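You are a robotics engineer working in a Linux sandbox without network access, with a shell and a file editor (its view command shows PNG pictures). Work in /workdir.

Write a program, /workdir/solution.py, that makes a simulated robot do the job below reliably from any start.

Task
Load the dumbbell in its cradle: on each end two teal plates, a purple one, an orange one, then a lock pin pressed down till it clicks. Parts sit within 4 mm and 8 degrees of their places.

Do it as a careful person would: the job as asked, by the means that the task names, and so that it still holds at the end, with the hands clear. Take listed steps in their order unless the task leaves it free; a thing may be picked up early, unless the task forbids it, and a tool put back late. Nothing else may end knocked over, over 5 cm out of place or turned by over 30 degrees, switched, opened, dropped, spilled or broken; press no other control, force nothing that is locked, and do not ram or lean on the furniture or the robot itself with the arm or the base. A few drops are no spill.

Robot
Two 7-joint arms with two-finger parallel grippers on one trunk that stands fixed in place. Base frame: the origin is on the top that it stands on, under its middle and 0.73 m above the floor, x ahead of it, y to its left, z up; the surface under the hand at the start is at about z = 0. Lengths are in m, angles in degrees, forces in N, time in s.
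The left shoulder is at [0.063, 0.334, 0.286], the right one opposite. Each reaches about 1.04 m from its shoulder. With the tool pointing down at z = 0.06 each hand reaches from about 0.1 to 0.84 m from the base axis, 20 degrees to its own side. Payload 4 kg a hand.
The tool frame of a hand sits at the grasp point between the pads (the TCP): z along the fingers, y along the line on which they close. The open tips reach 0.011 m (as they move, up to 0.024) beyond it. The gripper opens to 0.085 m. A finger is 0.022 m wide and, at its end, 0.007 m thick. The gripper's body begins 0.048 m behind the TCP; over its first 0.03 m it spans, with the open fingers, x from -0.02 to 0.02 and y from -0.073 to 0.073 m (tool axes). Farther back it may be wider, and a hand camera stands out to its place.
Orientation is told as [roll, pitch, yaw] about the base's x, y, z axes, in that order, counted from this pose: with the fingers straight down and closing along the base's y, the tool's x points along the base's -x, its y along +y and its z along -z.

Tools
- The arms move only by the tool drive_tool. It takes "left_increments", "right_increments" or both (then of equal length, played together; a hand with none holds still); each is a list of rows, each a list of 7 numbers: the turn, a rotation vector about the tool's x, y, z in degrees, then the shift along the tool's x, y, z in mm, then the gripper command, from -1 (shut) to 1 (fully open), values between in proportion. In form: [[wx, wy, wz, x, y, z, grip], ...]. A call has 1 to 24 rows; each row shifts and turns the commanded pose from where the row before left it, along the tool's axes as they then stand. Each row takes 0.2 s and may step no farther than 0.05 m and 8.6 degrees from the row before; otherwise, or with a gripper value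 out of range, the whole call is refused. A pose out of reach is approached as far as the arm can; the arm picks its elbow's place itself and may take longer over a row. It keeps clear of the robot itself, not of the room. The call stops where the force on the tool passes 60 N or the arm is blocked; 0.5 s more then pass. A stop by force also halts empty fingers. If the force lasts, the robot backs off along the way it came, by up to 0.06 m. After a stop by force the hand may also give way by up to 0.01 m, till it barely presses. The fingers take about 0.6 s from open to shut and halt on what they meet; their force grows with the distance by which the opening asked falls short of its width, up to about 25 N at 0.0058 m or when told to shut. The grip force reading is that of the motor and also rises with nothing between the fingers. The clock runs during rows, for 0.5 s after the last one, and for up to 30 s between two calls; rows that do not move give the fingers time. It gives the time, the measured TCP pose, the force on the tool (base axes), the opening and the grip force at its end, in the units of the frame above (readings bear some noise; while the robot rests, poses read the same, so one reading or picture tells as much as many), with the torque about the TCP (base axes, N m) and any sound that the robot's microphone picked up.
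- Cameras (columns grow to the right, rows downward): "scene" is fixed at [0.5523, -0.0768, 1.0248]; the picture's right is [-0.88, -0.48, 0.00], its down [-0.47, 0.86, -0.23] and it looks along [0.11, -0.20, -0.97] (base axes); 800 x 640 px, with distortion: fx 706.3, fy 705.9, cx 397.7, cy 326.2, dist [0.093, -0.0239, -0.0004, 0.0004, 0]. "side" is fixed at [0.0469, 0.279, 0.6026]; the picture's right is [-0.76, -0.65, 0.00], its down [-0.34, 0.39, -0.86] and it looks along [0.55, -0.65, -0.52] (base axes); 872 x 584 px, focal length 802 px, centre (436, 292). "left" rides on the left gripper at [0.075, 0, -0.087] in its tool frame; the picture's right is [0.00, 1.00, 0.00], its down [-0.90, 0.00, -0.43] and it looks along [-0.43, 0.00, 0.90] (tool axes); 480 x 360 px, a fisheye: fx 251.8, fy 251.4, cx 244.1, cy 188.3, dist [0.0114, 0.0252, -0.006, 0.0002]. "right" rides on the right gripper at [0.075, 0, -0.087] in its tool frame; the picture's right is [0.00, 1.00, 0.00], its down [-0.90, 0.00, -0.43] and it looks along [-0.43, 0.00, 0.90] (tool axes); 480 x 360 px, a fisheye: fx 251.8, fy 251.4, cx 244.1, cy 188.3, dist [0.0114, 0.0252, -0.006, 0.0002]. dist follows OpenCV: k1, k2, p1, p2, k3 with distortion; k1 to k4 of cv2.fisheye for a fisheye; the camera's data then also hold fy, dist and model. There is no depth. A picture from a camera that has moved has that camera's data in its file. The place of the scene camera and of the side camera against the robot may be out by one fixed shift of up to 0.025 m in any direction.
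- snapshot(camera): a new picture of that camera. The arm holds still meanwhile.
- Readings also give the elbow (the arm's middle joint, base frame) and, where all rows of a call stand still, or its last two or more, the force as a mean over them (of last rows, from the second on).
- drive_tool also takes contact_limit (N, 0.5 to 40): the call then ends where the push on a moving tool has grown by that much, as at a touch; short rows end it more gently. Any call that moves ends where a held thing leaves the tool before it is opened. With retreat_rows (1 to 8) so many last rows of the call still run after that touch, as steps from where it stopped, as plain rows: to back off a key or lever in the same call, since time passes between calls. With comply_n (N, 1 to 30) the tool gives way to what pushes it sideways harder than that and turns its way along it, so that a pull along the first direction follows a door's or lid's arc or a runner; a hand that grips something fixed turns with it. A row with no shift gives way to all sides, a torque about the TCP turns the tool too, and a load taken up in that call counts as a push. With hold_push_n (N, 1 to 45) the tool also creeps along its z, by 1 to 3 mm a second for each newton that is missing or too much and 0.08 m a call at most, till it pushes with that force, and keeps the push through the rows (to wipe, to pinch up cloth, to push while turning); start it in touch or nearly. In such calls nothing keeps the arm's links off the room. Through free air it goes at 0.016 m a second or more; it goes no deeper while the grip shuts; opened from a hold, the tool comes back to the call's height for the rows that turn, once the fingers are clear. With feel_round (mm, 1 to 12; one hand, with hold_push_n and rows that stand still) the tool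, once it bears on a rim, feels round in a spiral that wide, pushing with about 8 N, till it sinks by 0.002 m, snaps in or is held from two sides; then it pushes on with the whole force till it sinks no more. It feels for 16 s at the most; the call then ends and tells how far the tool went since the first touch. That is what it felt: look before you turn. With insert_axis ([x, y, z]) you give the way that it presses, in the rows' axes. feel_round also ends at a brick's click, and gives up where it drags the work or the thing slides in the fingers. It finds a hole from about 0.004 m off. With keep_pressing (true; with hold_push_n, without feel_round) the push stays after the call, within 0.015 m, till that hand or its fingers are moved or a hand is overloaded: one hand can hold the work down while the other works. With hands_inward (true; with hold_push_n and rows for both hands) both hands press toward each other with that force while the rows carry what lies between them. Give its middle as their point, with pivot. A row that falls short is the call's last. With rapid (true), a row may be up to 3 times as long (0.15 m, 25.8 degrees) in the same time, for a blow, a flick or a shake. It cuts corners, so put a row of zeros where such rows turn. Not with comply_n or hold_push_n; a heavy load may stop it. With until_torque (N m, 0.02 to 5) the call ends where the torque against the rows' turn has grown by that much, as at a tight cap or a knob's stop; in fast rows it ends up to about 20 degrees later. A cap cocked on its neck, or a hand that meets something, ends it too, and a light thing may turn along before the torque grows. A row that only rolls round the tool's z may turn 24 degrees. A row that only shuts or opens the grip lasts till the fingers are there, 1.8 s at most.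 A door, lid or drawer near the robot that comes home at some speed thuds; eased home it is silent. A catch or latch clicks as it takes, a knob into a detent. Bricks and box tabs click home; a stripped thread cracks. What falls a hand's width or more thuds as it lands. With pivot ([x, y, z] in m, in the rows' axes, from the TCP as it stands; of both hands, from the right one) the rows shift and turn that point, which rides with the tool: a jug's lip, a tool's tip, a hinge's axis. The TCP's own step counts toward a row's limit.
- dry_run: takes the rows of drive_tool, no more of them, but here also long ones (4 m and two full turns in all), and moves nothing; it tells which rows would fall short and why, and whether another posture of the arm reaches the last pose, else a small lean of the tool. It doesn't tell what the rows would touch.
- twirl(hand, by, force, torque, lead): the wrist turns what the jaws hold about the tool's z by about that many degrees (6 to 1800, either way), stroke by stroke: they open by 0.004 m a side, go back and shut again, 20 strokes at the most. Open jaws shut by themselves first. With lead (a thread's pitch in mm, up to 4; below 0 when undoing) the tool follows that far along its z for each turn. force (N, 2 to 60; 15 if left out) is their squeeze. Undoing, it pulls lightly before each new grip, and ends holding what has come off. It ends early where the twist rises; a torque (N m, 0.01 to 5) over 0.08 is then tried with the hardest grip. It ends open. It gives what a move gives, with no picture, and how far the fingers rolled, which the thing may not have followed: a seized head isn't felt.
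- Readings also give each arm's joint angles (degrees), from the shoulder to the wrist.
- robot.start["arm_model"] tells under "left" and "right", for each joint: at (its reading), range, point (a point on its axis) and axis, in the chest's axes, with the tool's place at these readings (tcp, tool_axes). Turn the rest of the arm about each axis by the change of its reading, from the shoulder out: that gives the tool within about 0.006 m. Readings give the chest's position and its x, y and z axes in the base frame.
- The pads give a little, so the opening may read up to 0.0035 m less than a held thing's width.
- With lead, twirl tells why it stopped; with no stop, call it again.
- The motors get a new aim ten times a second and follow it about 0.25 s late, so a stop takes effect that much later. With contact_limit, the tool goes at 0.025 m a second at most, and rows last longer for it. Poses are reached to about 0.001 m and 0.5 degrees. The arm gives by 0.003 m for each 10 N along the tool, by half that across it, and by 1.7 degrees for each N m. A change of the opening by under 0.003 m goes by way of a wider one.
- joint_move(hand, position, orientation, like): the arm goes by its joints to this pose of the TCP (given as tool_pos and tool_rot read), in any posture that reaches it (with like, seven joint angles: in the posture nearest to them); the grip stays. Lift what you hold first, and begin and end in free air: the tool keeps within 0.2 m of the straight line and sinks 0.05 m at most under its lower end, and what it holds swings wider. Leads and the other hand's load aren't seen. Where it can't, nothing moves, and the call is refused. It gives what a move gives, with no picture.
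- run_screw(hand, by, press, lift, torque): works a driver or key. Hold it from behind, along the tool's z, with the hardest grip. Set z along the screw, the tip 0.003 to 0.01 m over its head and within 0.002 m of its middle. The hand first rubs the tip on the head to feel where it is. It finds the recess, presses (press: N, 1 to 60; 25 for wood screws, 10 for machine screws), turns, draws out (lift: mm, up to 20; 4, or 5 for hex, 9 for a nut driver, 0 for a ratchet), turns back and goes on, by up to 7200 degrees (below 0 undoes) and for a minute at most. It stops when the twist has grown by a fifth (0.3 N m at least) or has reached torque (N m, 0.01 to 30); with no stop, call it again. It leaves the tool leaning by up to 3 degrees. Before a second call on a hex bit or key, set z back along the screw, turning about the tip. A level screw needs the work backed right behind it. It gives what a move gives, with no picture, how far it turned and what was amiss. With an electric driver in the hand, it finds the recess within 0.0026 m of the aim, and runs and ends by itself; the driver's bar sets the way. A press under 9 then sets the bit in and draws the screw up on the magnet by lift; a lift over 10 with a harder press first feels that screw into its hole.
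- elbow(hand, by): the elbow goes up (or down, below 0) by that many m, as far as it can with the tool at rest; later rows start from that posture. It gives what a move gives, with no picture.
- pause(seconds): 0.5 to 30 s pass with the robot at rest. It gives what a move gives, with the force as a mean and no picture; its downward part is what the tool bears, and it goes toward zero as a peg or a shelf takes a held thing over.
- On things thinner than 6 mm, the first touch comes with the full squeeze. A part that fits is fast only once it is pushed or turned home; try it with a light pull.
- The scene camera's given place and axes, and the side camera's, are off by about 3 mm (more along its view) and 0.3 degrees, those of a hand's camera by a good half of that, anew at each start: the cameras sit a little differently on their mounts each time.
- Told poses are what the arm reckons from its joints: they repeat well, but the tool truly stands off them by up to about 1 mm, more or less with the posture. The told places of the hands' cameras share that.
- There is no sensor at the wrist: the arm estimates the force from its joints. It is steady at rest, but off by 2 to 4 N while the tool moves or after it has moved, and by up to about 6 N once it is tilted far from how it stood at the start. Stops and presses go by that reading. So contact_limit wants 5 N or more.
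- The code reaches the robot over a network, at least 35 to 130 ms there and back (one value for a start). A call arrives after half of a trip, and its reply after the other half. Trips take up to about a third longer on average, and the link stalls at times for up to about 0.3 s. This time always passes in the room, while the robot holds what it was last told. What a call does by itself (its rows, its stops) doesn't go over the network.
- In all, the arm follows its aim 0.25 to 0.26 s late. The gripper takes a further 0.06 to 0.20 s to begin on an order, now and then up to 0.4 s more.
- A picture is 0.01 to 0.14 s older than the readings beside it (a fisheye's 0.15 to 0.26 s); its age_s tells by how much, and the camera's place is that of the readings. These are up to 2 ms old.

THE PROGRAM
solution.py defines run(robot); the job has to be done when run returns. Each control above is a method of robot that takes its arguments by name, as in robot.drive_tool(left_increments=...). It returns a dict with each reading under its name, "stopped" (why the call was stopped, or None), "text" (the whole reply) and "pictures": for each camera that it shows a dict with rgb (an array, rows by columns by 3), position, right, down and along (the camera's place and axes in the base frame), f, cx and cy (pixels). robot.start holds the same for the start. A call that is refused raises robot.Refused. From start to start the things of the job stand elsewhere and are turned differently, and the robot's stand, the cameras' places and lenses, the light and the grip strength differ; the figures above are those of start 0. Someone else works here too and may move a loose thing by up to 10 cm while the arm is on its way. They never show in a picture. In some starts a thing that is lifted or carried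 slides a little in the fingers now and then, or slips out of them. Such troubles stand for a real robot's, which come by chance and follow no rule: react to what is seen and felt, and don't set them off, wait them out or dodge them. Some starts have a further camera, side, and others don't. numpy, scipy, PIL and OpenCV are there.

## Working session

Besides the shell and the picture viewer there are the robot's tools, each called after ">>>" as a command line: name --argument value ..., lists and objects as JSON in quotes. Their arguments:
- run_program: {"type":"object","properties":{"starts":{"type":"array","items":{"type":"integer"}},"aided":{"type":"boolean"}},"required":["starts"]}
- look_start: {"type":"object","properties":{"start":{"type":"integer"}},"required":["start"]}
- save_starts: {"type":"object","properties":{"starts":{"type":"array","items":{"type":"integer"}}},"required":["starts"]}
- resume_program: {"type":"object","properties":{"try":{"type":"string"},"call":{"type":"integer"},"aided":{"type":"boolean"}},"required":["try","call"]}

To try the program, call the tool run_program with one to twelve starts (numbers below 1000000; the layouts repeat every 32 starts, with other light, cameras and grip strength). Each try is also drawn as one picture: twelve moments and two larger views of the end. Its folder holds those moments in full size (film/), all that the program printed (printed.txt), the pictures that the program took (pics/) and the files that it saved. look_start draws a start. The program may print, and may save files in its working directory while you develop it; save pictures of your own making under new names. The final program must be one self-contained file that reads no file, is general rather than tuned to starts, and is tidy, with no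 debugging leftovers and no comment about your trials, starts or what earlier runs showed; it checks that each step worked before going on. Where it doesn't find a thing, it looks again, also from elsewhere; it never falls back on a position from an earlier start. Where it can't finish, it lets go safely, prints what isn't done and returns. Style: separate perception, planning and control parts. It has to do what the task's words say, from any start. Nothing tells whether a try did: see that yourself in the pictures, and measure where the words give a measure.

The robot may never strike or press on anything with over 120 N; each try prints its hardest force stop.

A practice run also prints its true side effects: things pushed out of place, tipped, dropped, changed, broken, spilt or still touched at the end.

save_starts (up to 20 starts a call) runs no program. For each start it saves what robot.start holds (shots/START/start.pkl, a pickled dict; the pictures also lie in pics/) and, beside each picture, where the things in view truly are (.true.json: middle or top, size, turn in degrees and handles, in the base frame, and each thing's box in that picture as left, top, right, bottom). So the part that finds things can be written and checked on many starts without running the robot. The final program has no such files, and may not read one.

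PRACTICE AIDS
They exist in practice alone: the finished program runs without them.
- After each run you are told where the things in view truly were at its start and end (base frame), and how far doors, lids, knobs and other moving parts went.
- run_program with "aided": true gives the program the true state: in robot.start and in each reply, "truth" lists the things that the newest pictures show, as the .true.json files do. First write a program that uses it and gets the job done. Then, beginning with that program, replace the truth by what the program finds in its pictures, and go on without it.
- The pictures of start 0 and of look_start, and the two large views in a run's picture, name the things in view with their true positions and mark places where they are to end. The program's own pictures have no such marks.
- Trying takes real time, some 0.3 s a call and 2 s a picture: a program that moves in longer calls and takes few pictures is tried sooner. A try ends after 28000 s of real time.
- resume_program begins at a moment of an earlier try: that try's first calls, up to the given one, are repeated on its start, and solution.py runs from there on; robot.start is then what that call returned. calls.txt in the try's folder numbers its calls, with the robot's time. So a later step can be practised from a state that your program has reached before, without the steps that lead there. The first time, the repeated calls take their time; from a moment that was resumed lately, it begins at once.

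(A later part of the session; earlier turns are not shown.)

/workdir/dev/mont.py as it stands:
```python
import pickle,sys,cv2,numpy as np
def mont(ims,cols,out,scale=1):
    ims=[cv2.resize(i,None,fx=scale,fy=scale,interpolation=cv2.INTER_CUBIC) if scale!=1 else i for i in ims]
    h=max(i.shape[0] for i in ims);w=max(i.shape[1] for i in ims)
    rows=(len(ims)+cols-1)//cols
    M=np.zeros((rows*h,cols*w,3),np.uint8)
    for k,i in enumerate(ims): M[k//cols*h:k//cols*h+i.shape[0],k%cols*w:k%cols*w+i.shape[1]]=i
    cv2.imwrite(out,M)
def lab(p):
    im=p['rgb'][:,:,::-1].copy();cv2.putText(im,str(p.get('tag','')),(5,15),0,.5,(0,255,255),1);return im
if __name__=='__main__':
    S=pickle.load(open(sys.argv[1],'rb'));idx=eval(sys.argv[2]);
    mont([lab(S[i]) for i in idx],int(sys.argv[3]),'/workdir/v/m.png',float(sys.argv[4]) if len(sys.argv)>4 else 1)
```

```bash
cd /workdir && cat src/60_arm.py src/70_skills.py src/80_job.py; cat dev/trace.py dev/hooks.py dev/build.py dev/lg.sh
```

```text
# ======================================================================================
# Control, part 1: one arm
# ======================================================================================

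class Trouble(Exception):
    """A step did not go as planned."""


def between(start, end, share):
    return start @ twist_pose(share * pose_twist(inverse(start) @ end))


class Arm:
    """Moves one hand in the base frame. `aim` is the pose last commanded."""

    MAX_ROWS = 24

    def __init__(self, robot, hand):
        self.robot, self.hand = robot, hand
        self.reply = robot.start
        self.reach = Reach(robot.start, hand)
        self.camera = Camera()
        self.aim = self.tool
        self.opening = self.gap
        self.clicks = 0

    def _read(self, name):
        return np.array(self.reply[f"{self.hand}_{name}"], float)

    @property
    def tool(self):
        axes = Rotation.from_euler("xyz", self._read("tool_rot"), degrees=True).as_matrix()
        return pose(self._read("tool_pos"), axes @ DOWN)

    @property
    def gap(self):
        return float(self._read("finger_gap"))

    def _row(self, start, end):
        twist = pose_twist(inverse(start) @ end)
        command = np.clip(2 * self.opening / FULL_OPENING - 1, -1, 1)
        return [float(value) for value in (*np.degrees(twist[3:]), *(twist[:3] / MM), command)]

    def _aim_after_stop(self, poses):
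        """A stop leaves the aim on the rows' line, as far along as the tool got."""
        tool = self.tool
        passed = [between(start, end, share) for start, end in zip(poses, poses[1:])
                  for share in np.linspace(0, 1, 26)]
        nearest = min(passed, key=lambda frame: np.linalg.norm(frame[:3, 3] - tool[:3, 3]))
        off, askew = separation(nearest, tool)
        return nearest if off < 3 * MM and askew < 2 else tool

    def _drive(self, poses, **options):
        """Drives through the poses, one row each. Returns why it stopped early, or None."""
        for first in range(0, len(poses), self.MAX_ROWS):
            batch = [self.aim, *poses[first:first + self.MAX_ROWS]]
            rows = [self._row(start, end) for start, end in zip(batch, batch[1:])]
            self.reply = self.robot.drive_tool(**{f"{self.hand}_increments": rows}, **options)
            self.clicks += "click" in self.reply["text"].lower()
            if self.reply["stopped"]:
                self.aim = self._aim_after_stop(batch)
                return self.reply["stopped"]
            self.aim = batch[-1]
        return None

    def move(self, *waypoints, step=30 * MM, rest=0):
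        """Moves through free air, then stands still for some rows."""
        poses = self.reach.path([self.aim, *waypoints], step)
        if not rest and all(np.allclose(frame, self.aim, atol=1e-4) for frame in poses):
            return
        stopped = self._drive(poses + poses[-1:] * rest)
        if stopped:
            raise Trouble(f"the {self.hand} arm was stopped: {stopped}")
        off, askew = separation(self.tool, self.aim)
        if off > 8 * MM or askew > 4:
            self.aim = self.tool
            raise Trouble(f"the {self.hand} arm fell short by {off / MM:.0f} mm and {askew:.0f} degrees")

    def feel(self, *waypoints, force, step=5 * MM):
        """Moves slowly till it meets that force. Returns how far short of the last waypoint it ended."""
        way = [self.aim, *waypoints]
        self._drive(self.reach.path(way, step, swing=3), contact_limit=force)
        return (way[-1] - self.tool)[:3, 3] @ unit((way[-1] - way[-2])[:3, 3])

    def feel_round(self, direction, force):
        """From a touch on a rim, feels round for the hole and pushes in."""
        self._drive([self.aim] * 3, hold_push_n=force, feel_round=5,
                    insert_axis=[float(value) for value in direction @ self.aim[:3, :3]])
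        self.aim = self.tool

    def set_opening(self, opening):
        self.opening = opening
        self._drive([self.aim])

    def raise_elbow(self):
        self.reply = self.robot.elbow(hand=self.hand, by=0.2)

    def trim(self):
        """At rest, takes up half of the lag between aim and tool; the rest is friction, which varies."""
        self.aim = between(self.aim, self.tool, 0.5)

    def look(self):
        """A picture from the hand's camera; the arm has to be at rest."""
        self.trim()
        picture = self.robot.snapshot(camera=self.hand)["pictures"][self.hand]
        return View(picture, self.camera, [Thing("gripper", gripper_shape(round(self.gap / MM)), self.tool)])
# ======================================================================================
# Control, part 2: carrying out the steps, and checking each
# ======================================================================================

STILL_ROWS = 3
TOUCH_FORCE, HAUL_FORCE = 10, 30
SEATING_OVERRUN = 3 * MM
INSERTION_TRIES = 4


class Worker:
    """Does the agenda's steps with one arm and keeps the scene up to date."""

    def __init__(self, arm, scene, agenda):
        self.arm, self.reach, self.scene, self.agenda = arm, arm.reach, scene, agenda
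        self.taken = None               # the transfer under way, and the tool's pose at its grip

    def perform(self, step):
        {Transfer: self._transfer, Haul: self._haul, Stroke: self._stroke}[type(step)](*step)

    # ---- getting about and looking

    def _follow(self, route, opening):
        if route is None:
            raise Trouble("there is no free way for the hand")
        self.arm.move(route[0])
        self.arm.opening = opening
        self.arm.move(*route[1:-1], step=45 * MM)
        self.arm.move(route[-1], rest=STILL_ROWS)

    def travel(self, tool, opening, planner=None):
        self._follow((planner or self.agenda.planner()).route(self.arm.aim, tool, opening), opening)

    def look_from(self, sights, planner=None):
        """Pictures for the sights (target, yaw, slant, distance) that the hand can take safely."""
        planner, views = planner or self.agenda.planner(), []
        for tool in (planner.vantage(*sight) for sight in sights):
            if tool is not None:
                self.travel(tool, FULL_OPENING, planner)
                views.append(self.arm.look())
        return views

    def examine_bar(self, slant):
        """Looks at the bar from both its sides. Returns whether that showed its roll."""
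        bar = self.scene.one("bar")
        views = self.look_from([(bar.position, bearing(bar.axis) + side, slant, 0.22) for side in (90, 270)])
        clear = bool(views) and self.scene.examine_bar(views)
        Dumbbell(self.scene).square_up()
        return clear

    def _check(self, thing, view):
        """Refits a thing that should stand in view, with what it stands on or carries."""
        dumbbell = Dumbbell(self.scene)
        if dumbbell.seated and thing in (dumbbell.bar, *dumbbell.parts()):
            gone = thing in dumbbell.refit([view], [] if thing is dumbbell.bar else [thing])
        else:
            load = self.scene.riders(thing) if thing.kind == "rack" else []
            gone = thing not in (BENCH, dumbbell.cradle) and self.scene.confirm(thing, [view], load=load) is False
        if gone:
            raise Trouble(f"the {name_of(thing)} is not where it should be")

    # ---- gripping

    def _descend(self, tool):
        if self.arm.feel(self.reach.backed(tool, 0.6 * HOVER), tool, force=TOUCH_FORCE) > 2.5 * MM:
            raise Trouble("the fingers met something on their way down")

    def _take(self, thing, grasp):
        self.travel(self.reach.backed(thing.frame @ grasp.stance, HOVER), grasp.opening)
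        self._check(thing, self.arm.look())
        if not self.agenda.planner(-MM).can_grip(thing, grasp):
            raise Trouble(f"the {name_of(thing)} lies too badly for this grip")
        self._descend(thing.frame @ grasp.stance)
        self.arm.set_opening(0)
        if abs(self.arm.gap + MM - grasp.width) > 3.5 * MM:
            self.arm.set_opening(grasp.opening)
            raise Trouble(f"the fingers did not close on the {name_of(thing)}")

    def _withdraw(self):
        self.arm.move(self.reach.backed(self.arm.aim, RETREAT), step=15 * MM, rest=STILL_ROWS)

    def _let_go(self, opening):
        self.arm.set_opening(opening)
        self.taken = None
        self._withdraw()

    def _grasp_as_seen(self, thing, grasp, view):
        """The grasp, corrected for how the thing now sits in the fingers."""
        thing.frame = self.arm.tool @ inverse(grasp.hold)
        if self.arm.gap < grasp.width / 2 or self.scene.confirm_held(thing, self.arm.tool, [view]) is False:
            raise Trouble(f"the {name_of(thing)} is not in the fingers as it should be")
        return grasp._replace(hold=inverse(thing.frame) @ self.arm.tool)

    # ---- the steps

    def _transfer(self, thing, grasp, placement):
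        self._take(thing, grasp)
        self.taken = Transfer(thing, grasp, placement), self.arm.aim
        planner = self.agenda.planner()
        self.arm.move(planner.lifted(self.arm.aim), step=10 * MM)
        self._follow(planner.carry(thing, grasp, self.arm.aim, placement), 0)
        berth, seat = placement.berth, placement.seat
        short = self._insert(thing, grasp, berth, seat)
        self._let_go(grasp.width + RELEASE_PLAY)
        thing.frame = berth.resting(seat, short)
        if thing.kind == "bar":
            self.examine_bar(35)
        else:
            self._check(thing, self.arm.look())

    def _insert(self, thing, grasp, berth, seat):
        """Takes the held thing into its seat. Returns how far short of the seat it is."""
        for attempt in range(INSERTION_TRIES):
            view = self.arm.look()
            grasp = self._grasp_as_seen(thing, grasp, view)
            self._check(berth.host, view)
            plans = (self.agenda.planner(margin).placement(thing, grasp, berth, seat) for margin in MARGINS)
            placement = next(filter(None, plans), None)
            if placement is None:
                raise Trouble(f"the {name_of(thing)} sits too badly in the fingers")
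            aimed = placement.short or -SEATING_OVERRUN
            start, goal = (berth.frame(seat, short) @ grasp.hold for short in (berth.lead, aimed))
            self.arm.move(start, step=10 * MM, rest=2)
            self.arm.trim()
            short = aimed + self.arm.feel(goal, force=berth.force, step=3 * MM)
            if short > berth.slack + MM and attempt and thing.kind != "bar":
                inward = unit((goal - start)[:3, 3])
                self.arm.feel_round(inward, berth.force)
                short = aimed + (goal - self.arm.tool)[:3, 3] @ inward
            if short <= berth.slack + MM:
                return short
            self.arm.move(shifted(self.arm.aim, (berth.lead - short) * unit((start - goal)[:3, 3])),
                          step=10 * MM, rest=STILL_ROWS)
        raise Trouble(f"the {name_of(thing)} would not go into its place")

    def _haul(self, rack, grasp, goal):
        self.agenda.note_haul(rack)
        self._take(rack, grasp)
        start = self.arm.tool
        short = self.arm.feel(goal @ grasp.stance, force=HAUL_FORCE)
        displace([rack, *self.scene.riders(rack)], shifted(rack.frame, (self.arm.tool - start)[:3, 3] * [1, 1, 0]))
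        self._let_go(grasp.opening)
        self._check(rack, self.arm.look())
        if short > 10 * MM:
            raise Trouble("the rack would not slide")

    def _stroke(self, thing, home, opening, start, end, force):
        self.travel(self.reach.backed(start, HOVER), opening)
        self._descend(start)
        self.arm.feel(end, force=force, step=3 * MM)
        self.arm.move(shifted(self.arm.aim, 5 * MM * unit((start - end)[:3, 3])), step=5 * MM)
        self._withdraw()
        thing.frame = home
        self._check(thing, self.arm.look())

    def recover(self):
        """Puts back what the hand still holds, and gets the hand clear."""
        if self.taken and self.arm.gap > self.taken[0].grasp.width / 2:
            (thing, grasp, _), tool = self.taken
            planner = self.agenda.planner().supposing([thing])
            self._follow(planner.route(self.arm.aim, planner.lifted(tool), grasp.width,
                                       thing.at(inverse(grasp.hold))), 0)
            self.arm.feel(tool, force=TOUCH_FORCE, step=3 * MM)
            thing.frame = tool @ inverse(grasp.stance)
            self._let_go(grasp.opening)
        else:
            self.taken = None
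            self.arm.set_opening(self.arm.gap + RELEASE_PLAY)
            self._withdraw()
# ======================================================================================
# The job
# ======================================================================================

IDLE_PLACE = (0.35, 0.35, 0.38)
SAFE_HEIGHT = 0.33
# Poses of the working hand that leave the scene camera a free view of the bench.
PARKING_POSES = [pose((0.27, -0.36, SAFE_HEIGHT), downward(90)), pose((0.30, -0.12, SAFE_HEIGHT), downward(90))]
WORK_AREA = ((0.33, -0.7), (0.8, 0.0))
# What the hand's camera looks at, from the cradle: x, y, the tool's yaw, the slant and the distance.
SURVEY_SIGHTS = [(-0.15, 0.12, 90, 22, 0.33), (0.15, 0.12, 90, 22, 0.33), (0.0, 0.10, 180, 12, 0.30),
                 (0.19, 0.18, 270, 15, 0.31), (0.0, 0.16, 270, 20, 0.33), (-0.19, 0.18, 270, 15, 0.31)]
SURVEY_AREA = ((-0.42, -0.12), (0.36, 0.42))
SURVEY_SHIFTS = [(0, 0, 0), (0.04, -0.05, 25), (-0.05, 0.05, -25)]
MOST_STEPS, MOST_SETBACKS = 70, 12


class Job:
    """Looks, plans and works till the dumbbell is loaded or nothing more can be done."""

    def __init__(self, robot):
        self.robot, self.scene = robot, Scene()
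        self.idle_arm, self.arm = Arm(robot, "left"), Arm(robot, "right")
        self.agenda = Agenda(self.arm.reach, self.scene)
        self.worker = Worker(self.arm, self.scene, self.agenda)
        self.shifts = itertools.cycle(SURVEY_SHIFTS)

    def _make_room(self):
        self.idle_arm.move(pose(IDLE_PLACE, self.idle_arm.aim[:3, :3]), step=45 * MM)
        self.arm.move(shifted(self.arm.aim, max(SAFE_HEIGHT - self.arm.aim[2, 3], 0) * Z))
        self.arm.raise_elbow()

    def _sight_cradle(self):
        """The cradle as the scene camera shows it, which is only roughly in its place."""
        for parking in PARKING_POSES:
            self.arm.move(parking, step=45 * MM)
            view = View(self.robot.snapshot(camera="scene")["pictures"]["scene"], Camera())
            for frame, rating in Search([view], *WORK_AREA).candidates("cradle", 3)[:1]:
                if rating >= KIT["cradle"][1]:
                    return make("cradle", frame if frame[0, 0] > 0 else turned(frame, Z, 180))
        raise Trouble("the cradle is not in sight")

    def _survey(self):
        """Finds all the things of the job, looking again from elsewhere while one is missing."""
        known_bars = self.scene.of("bar")
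        for _ in SURVEY_SHIFTS:
            cradle = self.scene.one("cradle") if self.scene.of("cradle") else self._sight_cradle()
            planner = Planner(self.arm.reach, self.scene.things or [cradle], MARGINS[0])
            dx, dy, twist = next(self.shifts)
            views = self.worker.look_from([(cradle.position + (x + dx, y + dy, 0), yaw + twist, slant, distance)
                                           for x, y, yaw, slant, distance in SURVEY_SIGHTS], planner)
            self.scene.update(views, *(cradle.position[:2] + corner for corner in SURVEY_AREA))
            if not self.scene.missing():
                break
        else:
            raise Trouble("not found: " + ", ".join(self.scene.missing()))
        if self.scene.of("bar") != known_bars and not self.scene.examine_bar(views):
            self.worker.examine_bar(45)
        Dumbbell(self.scene).square_up()

    def _work(self):
        """Does steps till there is none left that a fresh survey bears out."""
        self._survey()
        surveyed = True
        while self.agenda.steps_taken < MOST_STEPS:
            step = self.agenda.next_step()
            if step:
                self.worker.perform(step)
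            elif not surveyed:
                self._survey()
            elif self.agenda.undone():
                raise Trouble("no way was found to go on")
            else:
                return
            surveyed = not step

    def run(self):
        """Returns what is not done, in words."""
        self._make_room()
        while self.agenda.setbacks < MOST_SETBACKS:
            try:
                if self.agenda.setbacks:
                    self.worker.recover()
                self._work()
                break
            except Trouble as trouble:
                print(f"Setback: {trouble}.")
                self.agenda.setbacks += 1
        self.worker.travel(PARKING_POSES[0], FULL_OPENING)
        return self.agenda.undone()


def run(robot):
    undone = Job(robot).run()
    print("Not done: " + "; ".join(undone) + "." if undone else "The dumbbell is loaded and locked.")
def _wrap(cls,name,before=None,after=None):
    f=getattr(cls,name)
    def g(self,*a,**k):
        c=before(self,*a,**k) if before else None
        r=f(self,*a,**k)
        if after: after(self,r,c,*a,**k)
        return r
    setattr(cls,name,g)
def _mm(v): return np.round(np.asarray(v)*1e3,1).tolist()
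_KINDS={'large weight plate':'teal','medium weight plate':'purple','small weight plate':'orange','dumbbell bar':'bar','lock pin':'pin','bar rest':'rest','plate rack':'rack'}
def _err(t):
    T=_SHOTS[-1].get('truth') if _SHOTS else None
    c=[x for x in T or [] if _KINDS.get(x['name'])==t.kind]
    if not c: return ''
    m=t.position+{'pin':.0125*t.axis,'rest':.0185*Z,'rack':.019*Z}.get(t.kind,0)
    x=min(c,key=lambda x:np.linalg.norm(m-x['centre']))
    return 'err %s tilt %s'%(_mm(m-x['centre']),x['tilt'])
def _ydesc(r,t): return 'y%.0f l%.0f'%(r._lean_and_yaw(t)[1],lean_of(t))
def _b_perform(self,step):
    t=step[0];d=''
    if isinstance(step,Transfer):
        p=step.placement;d='-> %s %s|%s short %.0f cost %.1f'%(p.berth.host.kind,_ydesc(self.reach,t.frame@step.grasp.stance),_ydesc(self.reach,p.berth.frame(p.seat)@step.grasp.hold),p.short*1e3,step.grasp.cost)
    _log('STEP',type(step).__name__,t.kind,_mm(t.position),d,'cpu %.0f'%_tm.process_time())
    _NOTES.append(('step',len(_SHOTS),[(x.kind,x.frame.copy()) for x in self.scene.things],self.arm.camera.correction.copy(),list(self.agenda.rack_homes)))
_wrap(Worker,'perform',_b_perform)
def _b_confirm(self,t,views,*a,**k):
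    _NOTES.append(('confirm',len(_SHOTS),[(x.kind,x.frame.copy()) for x in self.things],views[0].camera.correction.copy(),self.things.index(t)));return t.frame.copy()
def _a_confirm(self,r,c,t,views,*a,**k):
    sh,L=agreement(t,views,self.without(t))
    _log('    confirm',t.kind,r,'a%.2f/%.0f'%(sh,L),'moved',_mm(t.position-c[:3,3]),'%.1fdeg'%separation(c,t.frame)[1],_err(t))
_wrap(Scene,'confirm',_b_confirm,_a_confirm)
def _a_update(self,r,c,views,*a):
    _log('SURVEY missing',self.missing(),' | '.join('%s %s %s'%(t.kind,np.round(t.position*1e3).astype(int).tolist(),('ax%s'%t.axis.round(2).tolist()) if t.kind in('pin','bar') else '') for t in self.things),'cpu %.0f'%_tm.process_time())
    _NOTES.append(('survey',len(_SHOTS),[(x.kind,x.frame.copy()) for x in self.things],views[0].camera.correction.copy(),len(views)))
_wrap(Scene,'update',None,_a_update)
_wrap(Scene,'examine_bar',None,lambda self,r,c,*a:_log('    examine_bar',r,'roll %.0f'%Dumbbell(self).roll,'offset',_mm(Dumbbell(self).offset),_err(self.one('bar'))))
_wrap(Arm,'feel',None,lambda self,r,c,*a,**k:_log('    feel short %.1f'%(r*1e3)))
MOST_SETBACKS=4

# ---- dev hooks ----
import pickle as _pk, time as _tm, builtins as _bi, traceback as _tb
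_SHOTS=[]; _LOG=[]; _NOTES=[]
def _log(*a):
    _LOG.append(' '.join(str(x) for x in a))
    try:
        with open('log.txt','a') as f: f.write(_LOG[-1]+'\n')
    except Exception: pass
def print(*a,**k): _log('>>',*a); _bi.print(*a,**k)
class _Spy:
    def __init__(s,r):
        s._r=r; s.start=r.start; s.Refused=r.Refused; s.state=r.start; s.n=0
        if 'arm_model' not in r.start: s.start['arm_model']=_pk.load(open('/workdir/shots/0/start.pkl','rb'))['arm_model']
    def __getattr__(s,name):
        f=getattr(s._r,name)
        def g(**k):
            r=f(**k); s.n+=1
            if name=='snapshot':
                p=dict(r['pictures'][k['camera']]);p['cam']=k['camera'];p['tag']='%d:%d'%(len(_SHOTS),s.n)
                p['state']={a:b for a,b in s.state.items() if a not in('pictures','arm_model')};p['truth']=r.get('truth')
                _SHOTS.append(p); _log('  [%d] shot %d %s'%(s.n,len(_SHOTS)-1,k['camera']))
            elif name!='dry_run':
                s.state=r; h='left' if 'left_increments' in k or k.get('hand')=='left' else 'right'
                o={a:b for a,b in k.items() if 'incr' not in a}
                known=('time_s','left','right','chest')
                extra=[l for l in r['text'].split('\n') if not l.startswith(known)]
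                more={a:b for a,b in r.items() if not a.startswith(known+('stopped','text','pictures','truth'))}
                _log('  [%d] %s'%(s.n,name[:5]),len(k.get(h+'_increments',[])),o or '','t',r['time_s'],np.round(np.array(r[h+'_tool_pos'])*1e3,1).tolist(),r[h+'_tool_rot'],'F',r[h+'_wrist_force'],'gap',round(r[h+'_finger_gap']*1e3,1),r[h+'_finger_force'],'q',[round(q) for q in r[h+'_joint angles']],*extra,more or '')
            return r
        return g
import os as _os
if _os.path.exists('/workdir/dev/trace.py'): exec(open('/workdir/dev/trace.py').read())
_run=run
def run(robot):
    t=_tm.time()
    try: _run(_Spy(robot))
    except Exception:
        _log(_tb.format_exc()); _bi.print(_tb.format_exc()[-500:])
    finally:
        _pk.dump(_SHOTS,open('shots.pkl','wb')); _pk.dump(_NOTES,open('notes.pkl','wb')); print('real %.0f s, cpu %.0f s'%(_tm.time()-t,_tm.process_time()))
import glob,sys
parts=[open(f).read().strip('\n') for f in sorted(glob.glob('/workdir/src/*.py'))]
s='\n\n\n'.join(parts)+'\n'
for f in sys.argv[1:]:
    if f!='--dev': s+='\n'+open(f).read()
if '--dev' in sys.argv: s+=open('/workdir/dev/hooks.py').read()
open('/workdir/solution.py','w').write(s)
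compile(s,'solution.py','exec');print(len(s.split('\n')),'lines')
#!/bin/bash
# compact log: lg.sh RUN [from] [to]
grep -v "^  \[[0-9]*\] shot" /workdir/runs/$1/log.txt | awk '!/^  \[[0-9]+\] drive/ || /stopped|lick|ound|hold_push/' | sed -E "s/q \[[^]]*\]//; s/the commanded pose now lies.*got//; s/the force on the tool changed by as much as was asked/CONTACT/; s/\(right hand\)//; s/    confirm/ c/; s/, /,/g" | cut -c1-${W:-200} | sed -n "${2:-1},${3:-9999}p"
```

```bash
cd /workdir && ls runs/012_start11; grep -n "STEP" runs/012_start11/log.txt | tail -8; n=$(grep -n "STEP Transfer pin" runs/012_start11/log.txt | head -1 | cut -d: -f1); sed -n "$n,\$p" runs/012_start11/log.txt | grep -v "shot" | sed -E "s/q \[[^]]*\]//; s/the commanded pose now lies.*got//; s/the force on the tool changed by as much as was asked/CONTACT/; s/\(right hand\)//; s/, /,/g" | cut -c1-230 | head -75
```

```text
calls.txt
film
film.png
log.txt
notes.pkl
pics
printed.txt
shots.pkl
solution.py
334:STEP Stroke orange [705.9, -465.6, 58.0]  cpu 24
346:STEP Transfer orange [283.7, -247.6, 37.6] -> bar y262 l30|y270 l0 short 20 cost 0.0 cpu 25
370:STEP Stroke orange [484.0, -465.3, 58.0]  cpu 25
382:STEP Transfer pin [463.1, -274.0, 46.5] -> bar y262 l0|y180 l0 short 0 cost 0.5 cpu 26
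405:STEP Stroke pin [697.9, -465.6, 84.4]  cpu 26
418:STEP Transfer pin [528.7, -258.6, 33.4] -> bar y255 l1|y180 l0 short 0 cost 0.0 cpu 27
449:STEP Stroke pin [486.1, -465.5, 84.2]  cpu 27
462:STEP Haul rack [711.2, -251.4, -0.0]  cpu 28
STEP Transfer pin [722.1,-426.6,33.8] -> rack y240 l1|y216 l0 short 6 cost 0.0 cpu 17
  [25] drive 10  t 51.7 [723.7,-421.2,199.7] [0.8,-0.1,-119.9] F [-0.4,0.3,1.7] gap 33.1 0.0  
  [26] drive 6  t 53.5 [723.9,-422.3,118.0] [0.9,-0.1,-119.9] F [-0.4,-1.1,-0.4] gap 33.1 0.0  
    confirm pin True a0.98/40 moved [0.5,-0.2,-0.0] 0.2deg err [0.7,-0.9,0.3] tilt 0
  [28] drive 15 {'contact_limit': 10} t 57.2 [724.3,-422.8,47.1] [0.9,-0.1,-119.9] F [0.9,-1.4,0.4] gap 33.1 0.0  
    feel short -0.0
  [29] drive 1  t 58.4 [724.4,-422.8,47.3] [0.9,-0.1,-119.9] F [1.4,0.6,1.3] gap 18.0 26.6  
  [30] drive 3  t 59.6 [724.4,-422.5,76.9] [0.9,-0.1,-119.9] F [-0.1,0.2,-0.2] gap 18.0 27.2  
  [31] drive 2  t 60.6 [724.2,-422.3,120.1] [0.9,-0.1,-119.9] F [1.3,0.2,1.7] gap 18.0 26.8  
  [32] drive 8  t 62.9 [464.9,-270.8,119.8] [0.2,0.2,-144.4] F [-0.1,-0.9,2.2] gap 18.0 26.7  
  [33] drive 4  t 64.2 [465.3,-270.8,105.2] [0.1,0.1,-144.3] F [0.1,0.0,1.7] gap 18.0 27.0  
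    confirm pin True a0.91/35 moved [-0.6,-0.8,-1.6] 0.3deg err [-0.8,-1.2,-1.3] tilt 1
    confirm rack True a0.78/85 moved [-0.4,-1.9,-0.0] 1.0deg err [-0.3,-2.4,-0.0] tilt 0
  [35] drive 4  t 65.9 [465.9,-270.7,93.8] [0.2,-0.4,-143.4] F [-0.1,1.7,0.5] gap 18.0 26.4  
  [36] drive 10 {'contact_limit': 8} t 68.5 [466.0,-270.8,64.6] [-0.3,-0.5,-142.9] F [-1.3,0.7,0.9] gap 18.0 27.0  
    feel short -0.8
  [37] drive 1  t 69.9 [466.1,-270.8,64.9] [-0.3,-0.5,-142.9] F [-0.9,0.3,2.1] gap 25.2 0.1  
  [38] drive 7  t 71.9 [466.4,-270.2,125.6] [-0.3,-0.5,-142.9] F [0.2,1.5,0.6] gap 25.2 0.1  
    confirm pin True a1.00/40 moved [1.2,0.2,-0.0] 0.2deg err [1.1,-0.0,1.0] tilt 0
STEP Transfer bar [574.3,-353.7,32.1] -> cradle y177 l0|y180 l0 short 0 cost 0.0 cpu 17
  [40] drive 5  t 74.0 [574.4,-354.4,125.4] [0.0,0.0,177.2] F [-0.3,1.0,0.2] gap 41.2 0.1  
  [41] drive 4  t 75.4 [573.6,-354.3,110.1] [0.0,0.1,177.3] F [-0.7,0.4,2.0] gap 41.2 0.1  
    confirm bar True a0.70/219 moved [-0.6,-0.3,0.1] 0.0deg err [-0.3,-1.0,0.2] tilt 0
  [43] drive 15 {'contact_limit': 10} t 79.1 [574.1,-354.0,39.6] [0.0,0.1,177.3] F [0.0,-0.8,-0.2] gap 41.2 0.1  
    feel short -0.6
  [44] drive 1  t 80.3 [574.1,-353.6,39.7] [0.0,0.1,177.3] F [0.3,1.0,1.7] gap 26.7 27.3  
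  [45] drive 3  t 81.5 [573.3,-354.0,69.4] [0.0,0.0,177.3] F [-0.3,0.4,-2.5] gap 26.7 27.0  
  [46] drive 2  t 82.5 [574.1,-353.9,105.9] [0.0,0.0,177.3] F [0.0,0.5,-5.0] gap 26.7 26.8  
  [47] drive 3  t 84.4 [590.5,-464.2,106.2] [0.0,0.1,-179.9] F [0.0,-1.4,-3.2] gap 26.7 27.0  
  [48] drive 4  t 86.6 [590.6,-465.8,106.4] [0.0,0.1,-179.9] F [0.7,0.6,-3.2] gap 26.7 26.9  
    confirm bar True a0.84/127 moved [0.1,-0.6,1.7] 1.1deg err [-0.3,-0.4,1.1] tilt 0
  [50] drive 4  t 88.3 [589.8,-464.5,92.2] [0.0,0.8,-179.9] F [-0.2,0.1,-4.6] gap 26.7 27.2  
  [51] drive 11 {'contact_limit': 8} t 91.3 [590.9,-465.3,66.9] [0.0,0.4,179.9] F [-1.3,-1.4,0.6] gap 26.7 26.7  stopped in row 11 : CONTACT;  
    feel short 4.6
  [52] drive 1  t 92.5 [590.8,-464.3,67.1] [0.0,1.2,179.9] F [0.8,0.5,1.9] gap 33.1 0.1  
  [53] drive 7  t 94.5 [589.2,-465.2,126.7] [0.0,1.1,179.9] F [0.5,2.4,0.8] gap 33.1 0.0  
  [54] drive 2  t 95.5 [589.6,-464.8,166.2] [0.0,1.2,179.9] F [0.0,-0.2,0.7] gap 33.1 0.0  
  [55] drive 13  t 98.7 [590.8,-428.0,165.4] [0.2,-9.5,-89.9] F [-1.9,0.6,0.1] gap 85.3 0.0  
  [56] drive 4  t 100.1 [590.8,-428.1,165.5] [0.2,-9.4,-90.1] F [-0.7,0.4,0.1] gap 85.3 0.0  
  [58] drive 1  t 101.0 [590.8,-428.1,165.4] [0.2,-9.4,-90.1] F [-0.2,1.0,0.7] gap 85.3 0.1  
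  [59] drive 24  t 106.4 [590.2,-500.2,165.9] [-1.1,-8.8,97.1] F [2.4,1.1,1.9] gap 85.3 0.1  
  [60] drive 1  t 107.2 [591.3,-503.2,165.1] [0.2,-9.4,90.0] F [0.9,0.9,1.0] gap 85.3 0.1  
  [61] drive 4  t 108.6 [591.2,-503.2,165.4] [0.1,-9.4,90.1] F [1.0,1.3,1.7] gap 85.3 0.0  
    confirm bar True a0.79/306 moved [0.8,0.3,0.7] 0.1deg err [-0.1,-0.3,0.7] tilt 0
    examine_bar True roll 3 offset [0.8,0.3,0.7] err [-0.1,-0.3,0.7] tilt 0
STEP Transfer teal [713.8,-249.5,54.2] -> bar y265 l1|y270 l0 short 19 cost 0.0 cpu 18
  [63] drive 23  t 114.2 [715.2,-250.1,166.0] [-0.6,0.1,-95.1] F [0.2,0.8,1.9] gap 26.7 0.0  
  [64] drive 4  t 115.6 [715.1,-249.2,163.8] [-0.6,0.2,-95.2] F [0.0,-0.6,-0.1] gap 26.7 0.0  
    confirm teal True a1.00/100 moved [-0.1,0.0,0.0] 0.3deg err [0.7,-0.5,0.2] tilt 90
  [66] drive 15 {'contact_limit': 10} t 119.4 [715.0,-249.5,92.8] [-0.6,0.1,-95.7] F [0.5,-0.3,0.2] gap 26.7 0.1  
    feel short -0.4
  [67] drive 1  t 120.6 [714.5,-249.4,92.6] [-0.5,-0.2,-95.7] F [-0.7,-0.1,0.7] gap 11.6 26.9  
  [68] drive 3  t 121.9 [713.7,-249.3,123.2] [-0.4,-0.1,-95.8] F [-1.1,0.0,-3.4] gap 11.6 26.6  
  [69] drive 2  t 122.9 [714.6,-249.3,168.3] [-0.5,-0.1,-95.8] F [1.3,-0.1,-6.0] gap 11.6 27.0  
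  [70] drive 6  t 124.7 [729.0,-464.6,168.0] [-0.1,0.1,-90.1] F [1.0,1.3,-3.9] gap 11.6 26.8  
  [71] drive 5  t 126.3 [728.4,-465.1,110.1] [-0.1,-0.1,-90.2] F [-0.2,0.0,-5.1] gap 11.6 26.3  
    confirm teal True a0.98/97 moved [0.7,0.4,1.3] 0.3deg err [1.0,0.2,0.4] tilt 90
    confirm bar True a0.79/94 moved [0.7,-0.3,0.0] 0.0deg err [0.7,-0.6,0.0] tilt 0
  [73] drive 4  t 128.0 [728.8,-466.0,96.8] [0.5,0.0,-89.7] F [0.1,1.0,-3.6] gap 11.6 26.6  
  [74] drive 20 {'contact_limit': 15} t 132.7 [670.4,-466.1,96.9] [0.3,-0.1,-89.7] F [0.8,1.3,-2.1] gap 11.6 26.6  
    feel short -0.1
  [75] drive 1  t 133.9 [670.8,-466.5,96.5] [0.2,-0.2,-89.7] F [-0.7,0.8,1.2] gap 18.3 0.2  
  [76] drive 7  t 135.9 [670.6,-466.2,156.2] [0.2,-0.2,-89.7] F [0.3,1.4,0.9] gap 18.3 0.0  
    confirm bar True a0.75/143 moved [-0.2,0.3,-0.0] 0.0deg err [0.5,-0.3,0.0] tilt 0
    confirm teal True a1.00/106 moved [0.5,0.0,-0.0] 0.2deg err [0.6,-0.4,-0.0] tilt 90
STEP Stroke teal [671.6,-465.4,58.0]  cpu 19
  [78] drive 12  t 139.5 [697.7,-465.2,156.9] [-0.2,0.0,179.9] F [0.8,0.2,1.6] gap 28.4 0.1  
  [79] drive 4  t 140.9 [697.6,-465.7,146.1] [-0.2,0.0,180.0] F [0.9,-0.6,1.3] gap 28.4 0.1  
  [80] drive 15 {'contact_limit': 10} t 144.5 [696.9,-465.5,74.7] [-0.2,0.0,180.0] F [0.7,-0.1,0.8] gap 28.4 0.0  
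    feel short -1.2
  [81] drive 11 {'contact_limit': 18} t 147.3 [667.0,-465.4,76.7] [-0.2,0.2,-180.0] F [4.9,1.8,1.7] gap 28.4 0.0  
    feel short 1.0
  [82] drive 1  t 148.1 [669.5,-465.2,75.1] [-0.2,-0.1,180.0] F [0.5,0.1,0.8] gap 28.4 0.0  
  [83] drive 7  t 150.1 [670.6,-465.2,136.0] [-0.2,0.0,180.0] F [0.8,1.5,0.4] gap 28.4 0.0  
    confirm bar True a0.90/67 moved [-2.6,-0.3,0.0] 0.0deg err [-0.2,-0.6,0.0] tilt 0
```

```bash
cd /workdir && sed -n "382,470p" runs/012_start11/log.txt | grep -v "shot" | sed -E "s/q \[[^]]*\]//; s/the commanded pose now lies.*got//; s/the force on the tool changed by as much as was asked/CONTACT/; s/\(right hand\)//; s/, /,/g" | grep -E "STEP|contact|confirm|feel|lick|ound" | cut -c1-260; echo; grep -h -i -E "lick|sound|thud" runs/012_start*/log.txt | sed -E "s/q \[[^]]*\]//" | cut -c1-330
```

```text
STEP Transfer pin [463.1,-274.0,46.5] -> bar y262 l0|y180 l0 short 0 cost 0.5 cpu 26
    confirm pin True a1.00/38 moved [-0.2,0.2,-0.0] 0.1deg err [0.9,0.2,1.0] tilt 0
  [259] drive 15 {'contact_limit': 10} t 448.4 [463.0,-268.8,64.4] [0.1,-0.3,-98.3] F [0.3,1.1,-0.2] gap 32.8 0.0  
    feel short -0.9
    confirm pin True a0.97/31 moved [-1.7,-0.3,-1.7] 0.2deg err [-1.8,-0.9,-2.1] tilt 0
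    confirm bar True a0.86/46 moved [0.7,-0.0,0.0] 0.0deg err [0.0,-0.7,0.0] tilt 0
  [267] drive 12 {'contact_limit': 8} t 461.0 [702.9,-465.3,104.1] [0.1,0.1,-179.9] F [1.2,-1.4,1.6] gap 17.7 27.3  stopped in row 12 : CONTACT;  
    feel short 9.0
    confirm bar True a0.57/29 moved [0.4,0.2,0.0] 0.0deg err [0.5,-0.5,0.0] tilt 0
    confirm pin True a0.97/40 moved [-0.1,-0.1,0.9] 15.0deg err [-0.1,-0.6,-1.1] tilt 1
STEP Stroke pin [697.9,-465.6,84.4]  cpu 26
  [274] drive 15 {'contact_limit': 10} t 471.7 [702.4,-465.9,124.7] [-0.2,-0.3,-179.9] F [-1.3,0.2,1.4] gap 0.0 21.5  
    feel short -0.4
  [275] drive 9 {'contact_limit': 35} t 474.1 [702.9,-465.9,108.9] [-0.2,-0.3,-179.9] F [-5.8,0.6,15.6] gap 0.0 17.1  heard: snap {'heard': 'snap'}
    feel short 10.7
    confirm bar None a0.96/10 moved [0.0,0.0,0.0] 0.0deg err [0.5,-0.5,0.0] tilt 0
    confirm pin True a0.95/39 moved [0.0,0.1,0.4] 0.1deg err [-0.1,-0.5,1.4] tilt 1
STEP Transfer pin [528.7,-258.6,33.4] -> bar y255 l1|y180 l0 short 0 cost 0.0 cpu 27
    confirm pin True a1.00/41 moved [0.1,-0.2,-0.0] 0.2deg err [0.7,-1.0,-0.1] tilt 0
  [282] drive 15 {'contact_limit': 10} t 485.3 [527.9,-262.3,46.4] [-0.2,-0.9,-105.1] F [-0.8,-0.2,0.2] gap 32.8 0.1  
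    feel short -0.4
    confirm pin True a0.96/32 moved [-1.3,-0.4,-0.3] 1.9deg err [-1.2,-0.7,-1.2] tilt 2
    confirm bar True a0.90/43 moved [-0.5,-0.2,-0.0] 0.0deg err [-0.1,-0.7,0.0] tilt 0
  [290] drive 13 {'contact_limit': 8} t 496.6 [483.3,-465.1,114.6] [-0.1,1.7,-179.9] F [-0.1,1.2,2.2] gap 17.7 27.1  stopped in row 6 : CONTACT;  
    feel short 26.6
    confirm pin True a1.00/40 moved [-0.7,-0.5,-0.8] 0.4deg err [-2.2,-1.6,-2.1] tilt 3
    confirm bar True a0.86/37 moved [-0.1,-0.0,0.0] 0.0deg err [-0.1,-0.7,0.0] tilt 0
  [294] drive 13 {'contact_limit': 8} t 501.4 [483.9,-464.7,114.6] [-0.1,1.6,179.6] F [-0.9,0.5,1.8] gap 17.7 26.5  stopped in row 7 : CONTACT;  
    feel short 25.8
  [295] drive 3 {'hold_push_n': 8,'feel_round': 5,'insert_axis': [-0.0275166031461035,0.0011505363553056187,0.9996206844407731]} t 509.6 [480.8,-464.5,97.9] [1.3,1.6,179.8] F [1.2,-0.2,1.8] gap 17.7 26.7  the right tool went since the first touch: [-0.0033,0.0
    confirm bar True a0.97/16 moved [-0.2,0.2,-0.0] 0.0deg err [-0.3,-0.6,0.0] tilt 0
    confirm pin True a1.00/36 moved [-0.1,-0.0,0.6] 15.0deg err [0.1,-0.5,-1.3] tilt 1
STEP Stroke pin [486.1,-465.5,84.2]  cpu 27
  [302] drive 15 {'contact_limit': 10} t 520.6 [482.1,-465.3,123.8] [0.1,0.2,179.8] F [0.0,-0.4,2.1] gap 0.0 20.2  
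    feel short -1.1
  [303] drive 9 {'contact_limit': 35} t 523.0 [482.1,-466.3,108.5] [0.3,0.5,179.8] F [-6.3,1.7,23.2] gap 0.0 16.7  heard: snap {'heard': 'snap'}
    feel short 10.3
    confirm bar True a1.00/13 moved [-0.1,0.0,-0.0] 0.0deg err [-0.4,-0.5,0.0] tilt 0
    confirm pin True a1.00/31 moved [0.1,-0.0,-0.6] 0.1deg err [0.1,-0.5,0.4] tilt 0
STEP Haul rack [711.2,-251.4,-0.0]  cpu 28
    confirm rack True a0.90/193 moved [-0.1,0.2,-0.0] 0.0deg err [0.1,-1.2,-0.0] tilt 0
  [310] drive 15 {'contact_limit': 10} t 533.6 [621.7,-242.2,40.5] [0.0,-0.1,174.4] F [0.6,1.6,0.4] gap 38.9 0.1  
    feel short -0.6
  [312] drive 10 {'contact_limit': 30} t 537.4 [669.2,-244.8,40.4] [0.0,-0.4,174.4] F [1.3,0.7,1.6] gap 24.1 26.4  
```

```bash
cd /workdir && n=$(grep -n "STEP Transfer pin" runs/012_start22/log.txt | tail -1 | cut -d: -f1); grep -n "STEP Transfer pin" runs/012_start22/log.txt;  sed -n "$n,\$p" runs/012_start22/log.txt | sed -E "s/q \[[^]]*\]//; s/the commanded pose now lies.*got//; s/the force on the tool changed by as much as was asked/CONTACT/; s/\(right hand\)//; s/, /,/g" | cut -c1-260 | head -24; cat runs/012_start22/printed.txt
```

```text
379:STEP Transfer pin [391.0, -323.6, 33.8] -> bar y240 l1|y180 l0 short 0 cost 0.0 cpu 31
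STEP Transfer pin [391.0,-323.6,33.8] -> bar y240 l1|y180 l0 short 0 cost 0.0 cpu 31
  [256] drive 9  t 445.8 [395.6,-319.8,133.7] [-1.2,-0.8,-119.8] F [1.5,-0.3,0.2] gap 32.8 0.0  
  [257] drive 4  t 447.2 [395.2,-319.2,116.5] [-1.3,-0.7,-120.0] F [0.9,0.8,-0.2] gap 32.8 0.1  
  [258] shot 49 right
    confirm pin True a0.97/41 moved [0.4,-0.5,-0.0] 0.2deg err [0.1,-1.1,0.3] tilt 0
  [259] drive 15 {'contact_limit': 10} t 450.9 [394.2,-320.2,46.5] [-1.3,-0.7,-120.0] F [0.6,1.1,-0.2] gap 32.8 0.0  
    feel short -0.6
  [260] drive 1  t 452.0 [394.3,-320.1,46.4] [-1.3,-0.7,-120.0] F [0.5,1.1,0.0] gap 17.6 25.0  
  [261] drive 3  t 453.1 [393.6,-320.3,77.2] [-1.2,-0.7,-120.0] F [1.7,0.0,-0.4] gap 17.6 25.7  
  [262] drive 3  t 454.3 [394.0,-320.5,165.7] [-1.3,-0.7,-120.0] F [2.2,1.4,0.7] gap 17.6 26.2  
  [263] drive 8  t 456.5 [649.1,-415.4,165.8] [-0.2,-0.2,180.0] F [0.2,1.5,0.7] gap 17.6 26.6  
  [264] drive 5  t 458.0 [649.7,-416.1,136.4] [-0.1,0.1,-179.9] F [1.1,2.0,-0.3] gap 17.6 26.1  
  [265] shot 50 right
    confirm pin True a1.00/36 moved [-1.7,-0.6,-2.2] 0.7deg err [-2.6,0.3,-2.7] tilt 1
    confirm bar True a0.84/52 moved [0.2,-0.0,0.0] 0.0deg err [-0.2,-0.7,0.0] tilt 0
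  [266] drive 4  t 459.7 [651.3,-414.9,126.4] [0.1,0.6,-179.9] F [0.9,-0.8,-0.5] gap 17.6 26.0  
  [267] drive 13 {'contact_limit': 8} t 461.7 [651.6,-415.2,115.5] [0.1,0.5,-179.9] F [0.4,-0.3,1.7] gap 17.6 26.1  stopped in row 7 : CONTACT;  
    feel short 25.3
  [268] drive 5  t 463.3 [651.3,-414.9,125.2] [0.1,0.6,-179.9] F [2.2,0.4,-1.6] gap 17.6 26.1  
  [269] shot 51 right
    confirm pin True a0.99/38 moved [-0.5,-0.3,-0.1] 0.6deg err [-3.3,0.1,-3.1] tilt 1
    confirm bar True a0.96/37 moved [0.0,0.0,0.0] 0.0deg err [-0.2,-0.7,0.0] tilt 0
  [270] drive 3  t 464.7 [651.6,-414.5,126.5] [-0.1,1.8,-180.0] F [2.5,0.9,0.8] gap 17.6 25.9  
  [271] drive 13 {'contact_limit': 8} t 466.8 [652.3,-414.5,115.2] [-0.2,1.4,-180.0] F [1.8,0.0,1.4] gap 17.6 25.4  stopped in row 8 : CONTACT;  
Setback: the right arm was stopped: stopped in row 7 (right hand): the held thing left the tool; the commanded pose is now the measured one.
Setback: the pin is not where it should be.
Setback: not found: pin.
Setback: not found: pin.
Not done: not found: pin.
real 785 s, cpu 52 s
```

```bash
cd /workdir && export OMP_NUM_THREADS=1 OPENBLAS_NUM_THREADS=1; cat dev/v8.py; cat dev/lib.py; cat dev/t_held.py; n=$(grep -n "STEP Transfer pin" runs/012_start22/log.txt | tail -1 | cut -d: -f1); sed -n "$((n+24)),\$p" runs/012_start22/log.txt | sed -E "s/q \[[^]]*\]//; s/the commanded pose now lies.*got//; s/the force on the tool changed by as much as was asked/CONTACT/; s/\(right hand\)//; s/, /,/g" | cut -c1-330 | head -14
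```

```text
# v8.py run:shot ... zoomed in-hand overlays after fitting
import sys;A=sys.argv[1:];sys.argv=sys.argv[:1]
exec(open('/workdir/dev/t_held.py').read())
ims=[]
for a in A:
    run,i=a.split(':')
    for j,p,n in cases(run):
        if j!=int(i): continue
        sc=scene_of(n[2]);v=view_of(p,n[3]);t=sc.things[n[4]];sc.confirm_held(t,tool_of(p['state']),[v]);T=[t]
        if t.kind!='bar' and Dumbbell(sc).seated: Dumbbell(sc).refit([v],[]);T.append(sc.one('bar'))
        s=5;im=show(v,T,sc.things,s,2);c=v.project(t.position)
        x0=int((c[0]-(30 if len(T)>1 and v.project(T[1].position)[0]>c[0]+30 else 90 if len(T)>1 and v.project(T[1].position)[0]<c[0]-30 else 60))*s);y0=int((c[1]-92)*s)
        ims.append(im[y0:y0+185*s,x0:x0+120*s])
cv2.imwrite('/workdir/v/a.png',np.hstack(ims))
import sys,glob,pickle,json,os
sys.path.insert(0,'/workdir/dev')
for f in sorted(glob.glob('/workdir/src/*.py')):
    exec(compile(open(f).read(),f,'exec'))
from mont import mont
from cam import load,truth
def tool_of(st,h='right'):
    return pose(st[h+'_tool_pos'],Rotation.from_euler('xyz',st[h+'_tool_rot'],degrees=True).as_matrix()@np.diag([-1.,1,-1]))
def shots(run): return pickle.load(open(glob.glob(f'/workdir/runs/{run}*/shots.pkl')[0],'rb'))
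def img(v,s=1):
    im=np.clip(v.rgb[:,:,::-1]*190,0,255).astype(np.uint8)
    return cv2.resize(im,None,fx=s,fy=s,interpolation=cv2.INTER_CUBIC) if s!=1 else im.copy()
def dots(im,px,s,col,r=1):
    for p in px:
        if np.all(np.abs(p)<1e4): cv2.circle(im,tuple(np.round(((p+.5)*s-.5)*16).astype(int).tolist()),int(r*16),col,-1,cv2.LINE_AA,4)
def wire(im,v,t,s,col=(0,255,0),hide=True):
    for so in t.shape.solids:
        if len(so.normals)<14: P=so._along_edges(slice(None),1.5*MM)[0]
        else: P=so.outline(apply(inverse(t.frame),v.eye),1.5*MM)[0]
        P=apply(t.frame,P)
        if hide and len(P): P=P[v.sees(P,[t])]
        dots(im,v.project(P),s,col,.7)
    for sp in t.shape.spots:
        dots(im,v.project(apply(t.frame,sp.outline(apply(inverse(t.frame),v.eye),MM)[0])),s,(0,255,255),.7)
def orthov(v,frame,x0,x1,y0,y1,res=.2,grid=10):
    xs=np.arange(x0,x1,res);ys=np.arange(y1,y0,-res);A,B=np.meshgrid(xs,ys)
    px=v.project(apply(frame,np.stack([A,B,0*A],-1)*MM)).astype(np.float32)
    im=cv2.remap(img(v),px,None,cv2.INTER_CUBIC)
    im=(255*(im/255.)**.7).astype(np.uint8)
    o=im.copy()
    for g in np.arange(np.ceil(x0/grid)*grid,x1,grid):
        c=int(round((g-x0)/res));o[:,min(c,o.shape[1]-1)]=(0,255,0)
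    for g in np.arange(np.ceil(y0/grid)*grid,y1,grid):
        r=int(round((y1-g)/res));o[min(r,o.shape[0]-1)]=(0,255,0)
    im=cv2.addWeighted(im,.7,o,.3,0)
    for g in np.arange(np.ceil(x0/grid)*grid,x1,grid): cv2.putText(im,'%d'%g,(int((g-x0)/res)-8,10),0,.35,(0,255,255))
    for g in np.arange(np.ceil(y0/grid)*grid,y1,grid): cv2.putText(im,'%d'%g,(0,int((y1-g)/res)+3),0,.35,(0,255,255))
    return im
def run_shots(name): return pickle.load(open(f'/workdir/runs/{name}/shots.pkl','rb'))
def hand_views(S,cam=None):
    cam=cam or Camera()
    return [View(p,cam,[Thing('gripper',gripper_shape(round(p['state']['right_finger_gap']*1e3)),tool_of(p['state']))]) for p in S if p['cam']=='right']
KINDS={'large weight plate':'teal','medium weight plate':'purple','small weight plate':'orange','dumbbell bar':'bar','lock pin':'pin','bar rest':'rest','plate rack':'rack'}
def centre_of(t):
    return t.position+{'pin':.0125*t.axis,'rest':.0185*Z,'rack':.019*Z}.get(t.kind,0)
def err_to(t,T):
    c=[x for x in T if KINDS.get(x['name'])==t.kind]
    if not c: return np.full(3,np.nan),None
    x=min(c,key=lambda x:np.linalg.norm(centre_of(t)-x['centre']));return (centre_of(t)-x['centre'])*1e3,x
def notes(name): return pickle.load(open(f'/workdir/runs/{name}/notes.pkl','rb'))
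def view_of(p,corr=None):
    cam=Camera()
    if corr is not None: cam.correction=corr.copy()
    return View(p,cam,[Thing('gripper',gripper_shape(round(p['state']['right_finger_gap']*1e3)),tool_of(p['state']))])
def scene_of(L):
    sc=Scene();sc.things=[make(k,f.copy()) for k,f in L];return sc
def show(v,things,others,s=2,reach=4,im=None):
    im=img(v,s) if im is None else im
    for t in things:
        o=Outline(t,v,others,reach)
        dots(im,o.pixels,s,(0,255,0),.9);dots(im,o.pixels[~o.found],s,(0,0,255),1.1);dots(im,o.targets[o.found],s,(255,0,255),.7)
    return im
# replays in-hand fits of aided runs: t_held.py RUN...
exec(open('/workdir/dev/lib.py').read())
def cases(run):
    S=run_shots(run);N=notes(run);last=None
    for n in N:
        if n[0]!='confirm' or n[1]==last: continue
        last=n[1];p=S[n[1]-1]
        if p['cam']=='right' and p['state']['right_finger_force']>10 and p['state']['right_finger_gap']>.004 and p['truth']: yield n[1]-1,p,n
if __name__=='__main__':
  for run in sys.argv[1:]:
    for i,p,n in cases(run):
        sc=scene_of(n[2]);v=view_of(p,n[3]);t=sc.things[n[4]];tool=tool_of(p['state'])
        e0=err_to(t,p['truth'])[0];r=sc.confirm_held(t,tool,[v]);e1,x=err_to(t,p['truth']);a=agreement(t,[v],sc.without(t))
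        o=''
        if t.kind!='bar' and Dumbbell(sc).seated:
            b=sc.one('bar');Dumbbell(sc).refit([v],[]);o='bar %s rel %s'%(err_to(b,p['truth'])[0].round(1),(e1-err_to(b,p['truth'])[0]).round(1))
        print(run[4:],i,t.kind,r,'a%.2f/%.0f'%a,'prior',e0.round(1),'fit',e1.round(1),o)
    feel short 24.8
  [272] drive 3 {'hold_push_n': 8,'feel_round': 5,'insert_axis': [-0.02584103359220918,0.0019064448626941607,0.9996642468325633]} t 474.7 [648.9,-425.7,93.8] [2.0,0.9,-179.5] F [0.6,0.7,-0.3] gap 17.6 25.2  the right tool went since the first touch: [-0.0032,-0.0116,-0.0213] stopped in row 3 : it sank and bears again,or is held 
  [273] drive 1  t 475.6 [648.9,-425.6,93.7] [2.0,0.9,-179.5] F [1.3,1.2,-0.4] gap 25.2 0.0  
  [274] drive 8  t 477.8 [648.1,-423.7,153.5] [2.0,0.9,-179.5] F [1.8,-0.4,-1.6] gap 25.2 0.0  
  [275] shot 52 right
    confirm bar True a0.54/29 moved [0.2,0.2,0.0] 0.0deg err [-0.0,-0.5,0.0] tilt 0
    confirm pin False a0.00/41 moved [0.0,0.0,0.0] 0.0deg err [-103.5,-131.3,44.4] tilt 0
>> Setback: the pin is not where it should be.
  [276] drive 1  t 478.9 [648.0,-423.7,153.3] [2.0,0.9,-179.5] F [1.4,-0.5,-1.7] gap 32.4 0.1  
  [277] drive 7  t 480.9 [646.8,-421.9,213.4] [1.9,0.9,-179.5] F [2.1,0.7,-0.4] gap 32.4 0.0  
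  [278] drive 1  t 481.7 [646.6,-421.7,214.2] [1.9,0.9,-179.5] F [2.1,0.4,-0.6] gap 32.4 0.0  
  [279] drive 15  t 485.2 [317.0,-294.1,213.6] [-0.2,3.5,64.9] F [1.3,0.1,0.3] gap 85.3 0.1  
  [280] drive 4  t 486.6 [317.5,-294.0,213.7] [0.0,3.5,65.1] F [1.8,0.2,-0.1] gap 85.3 0.0  
  [281] shot 53 right
```

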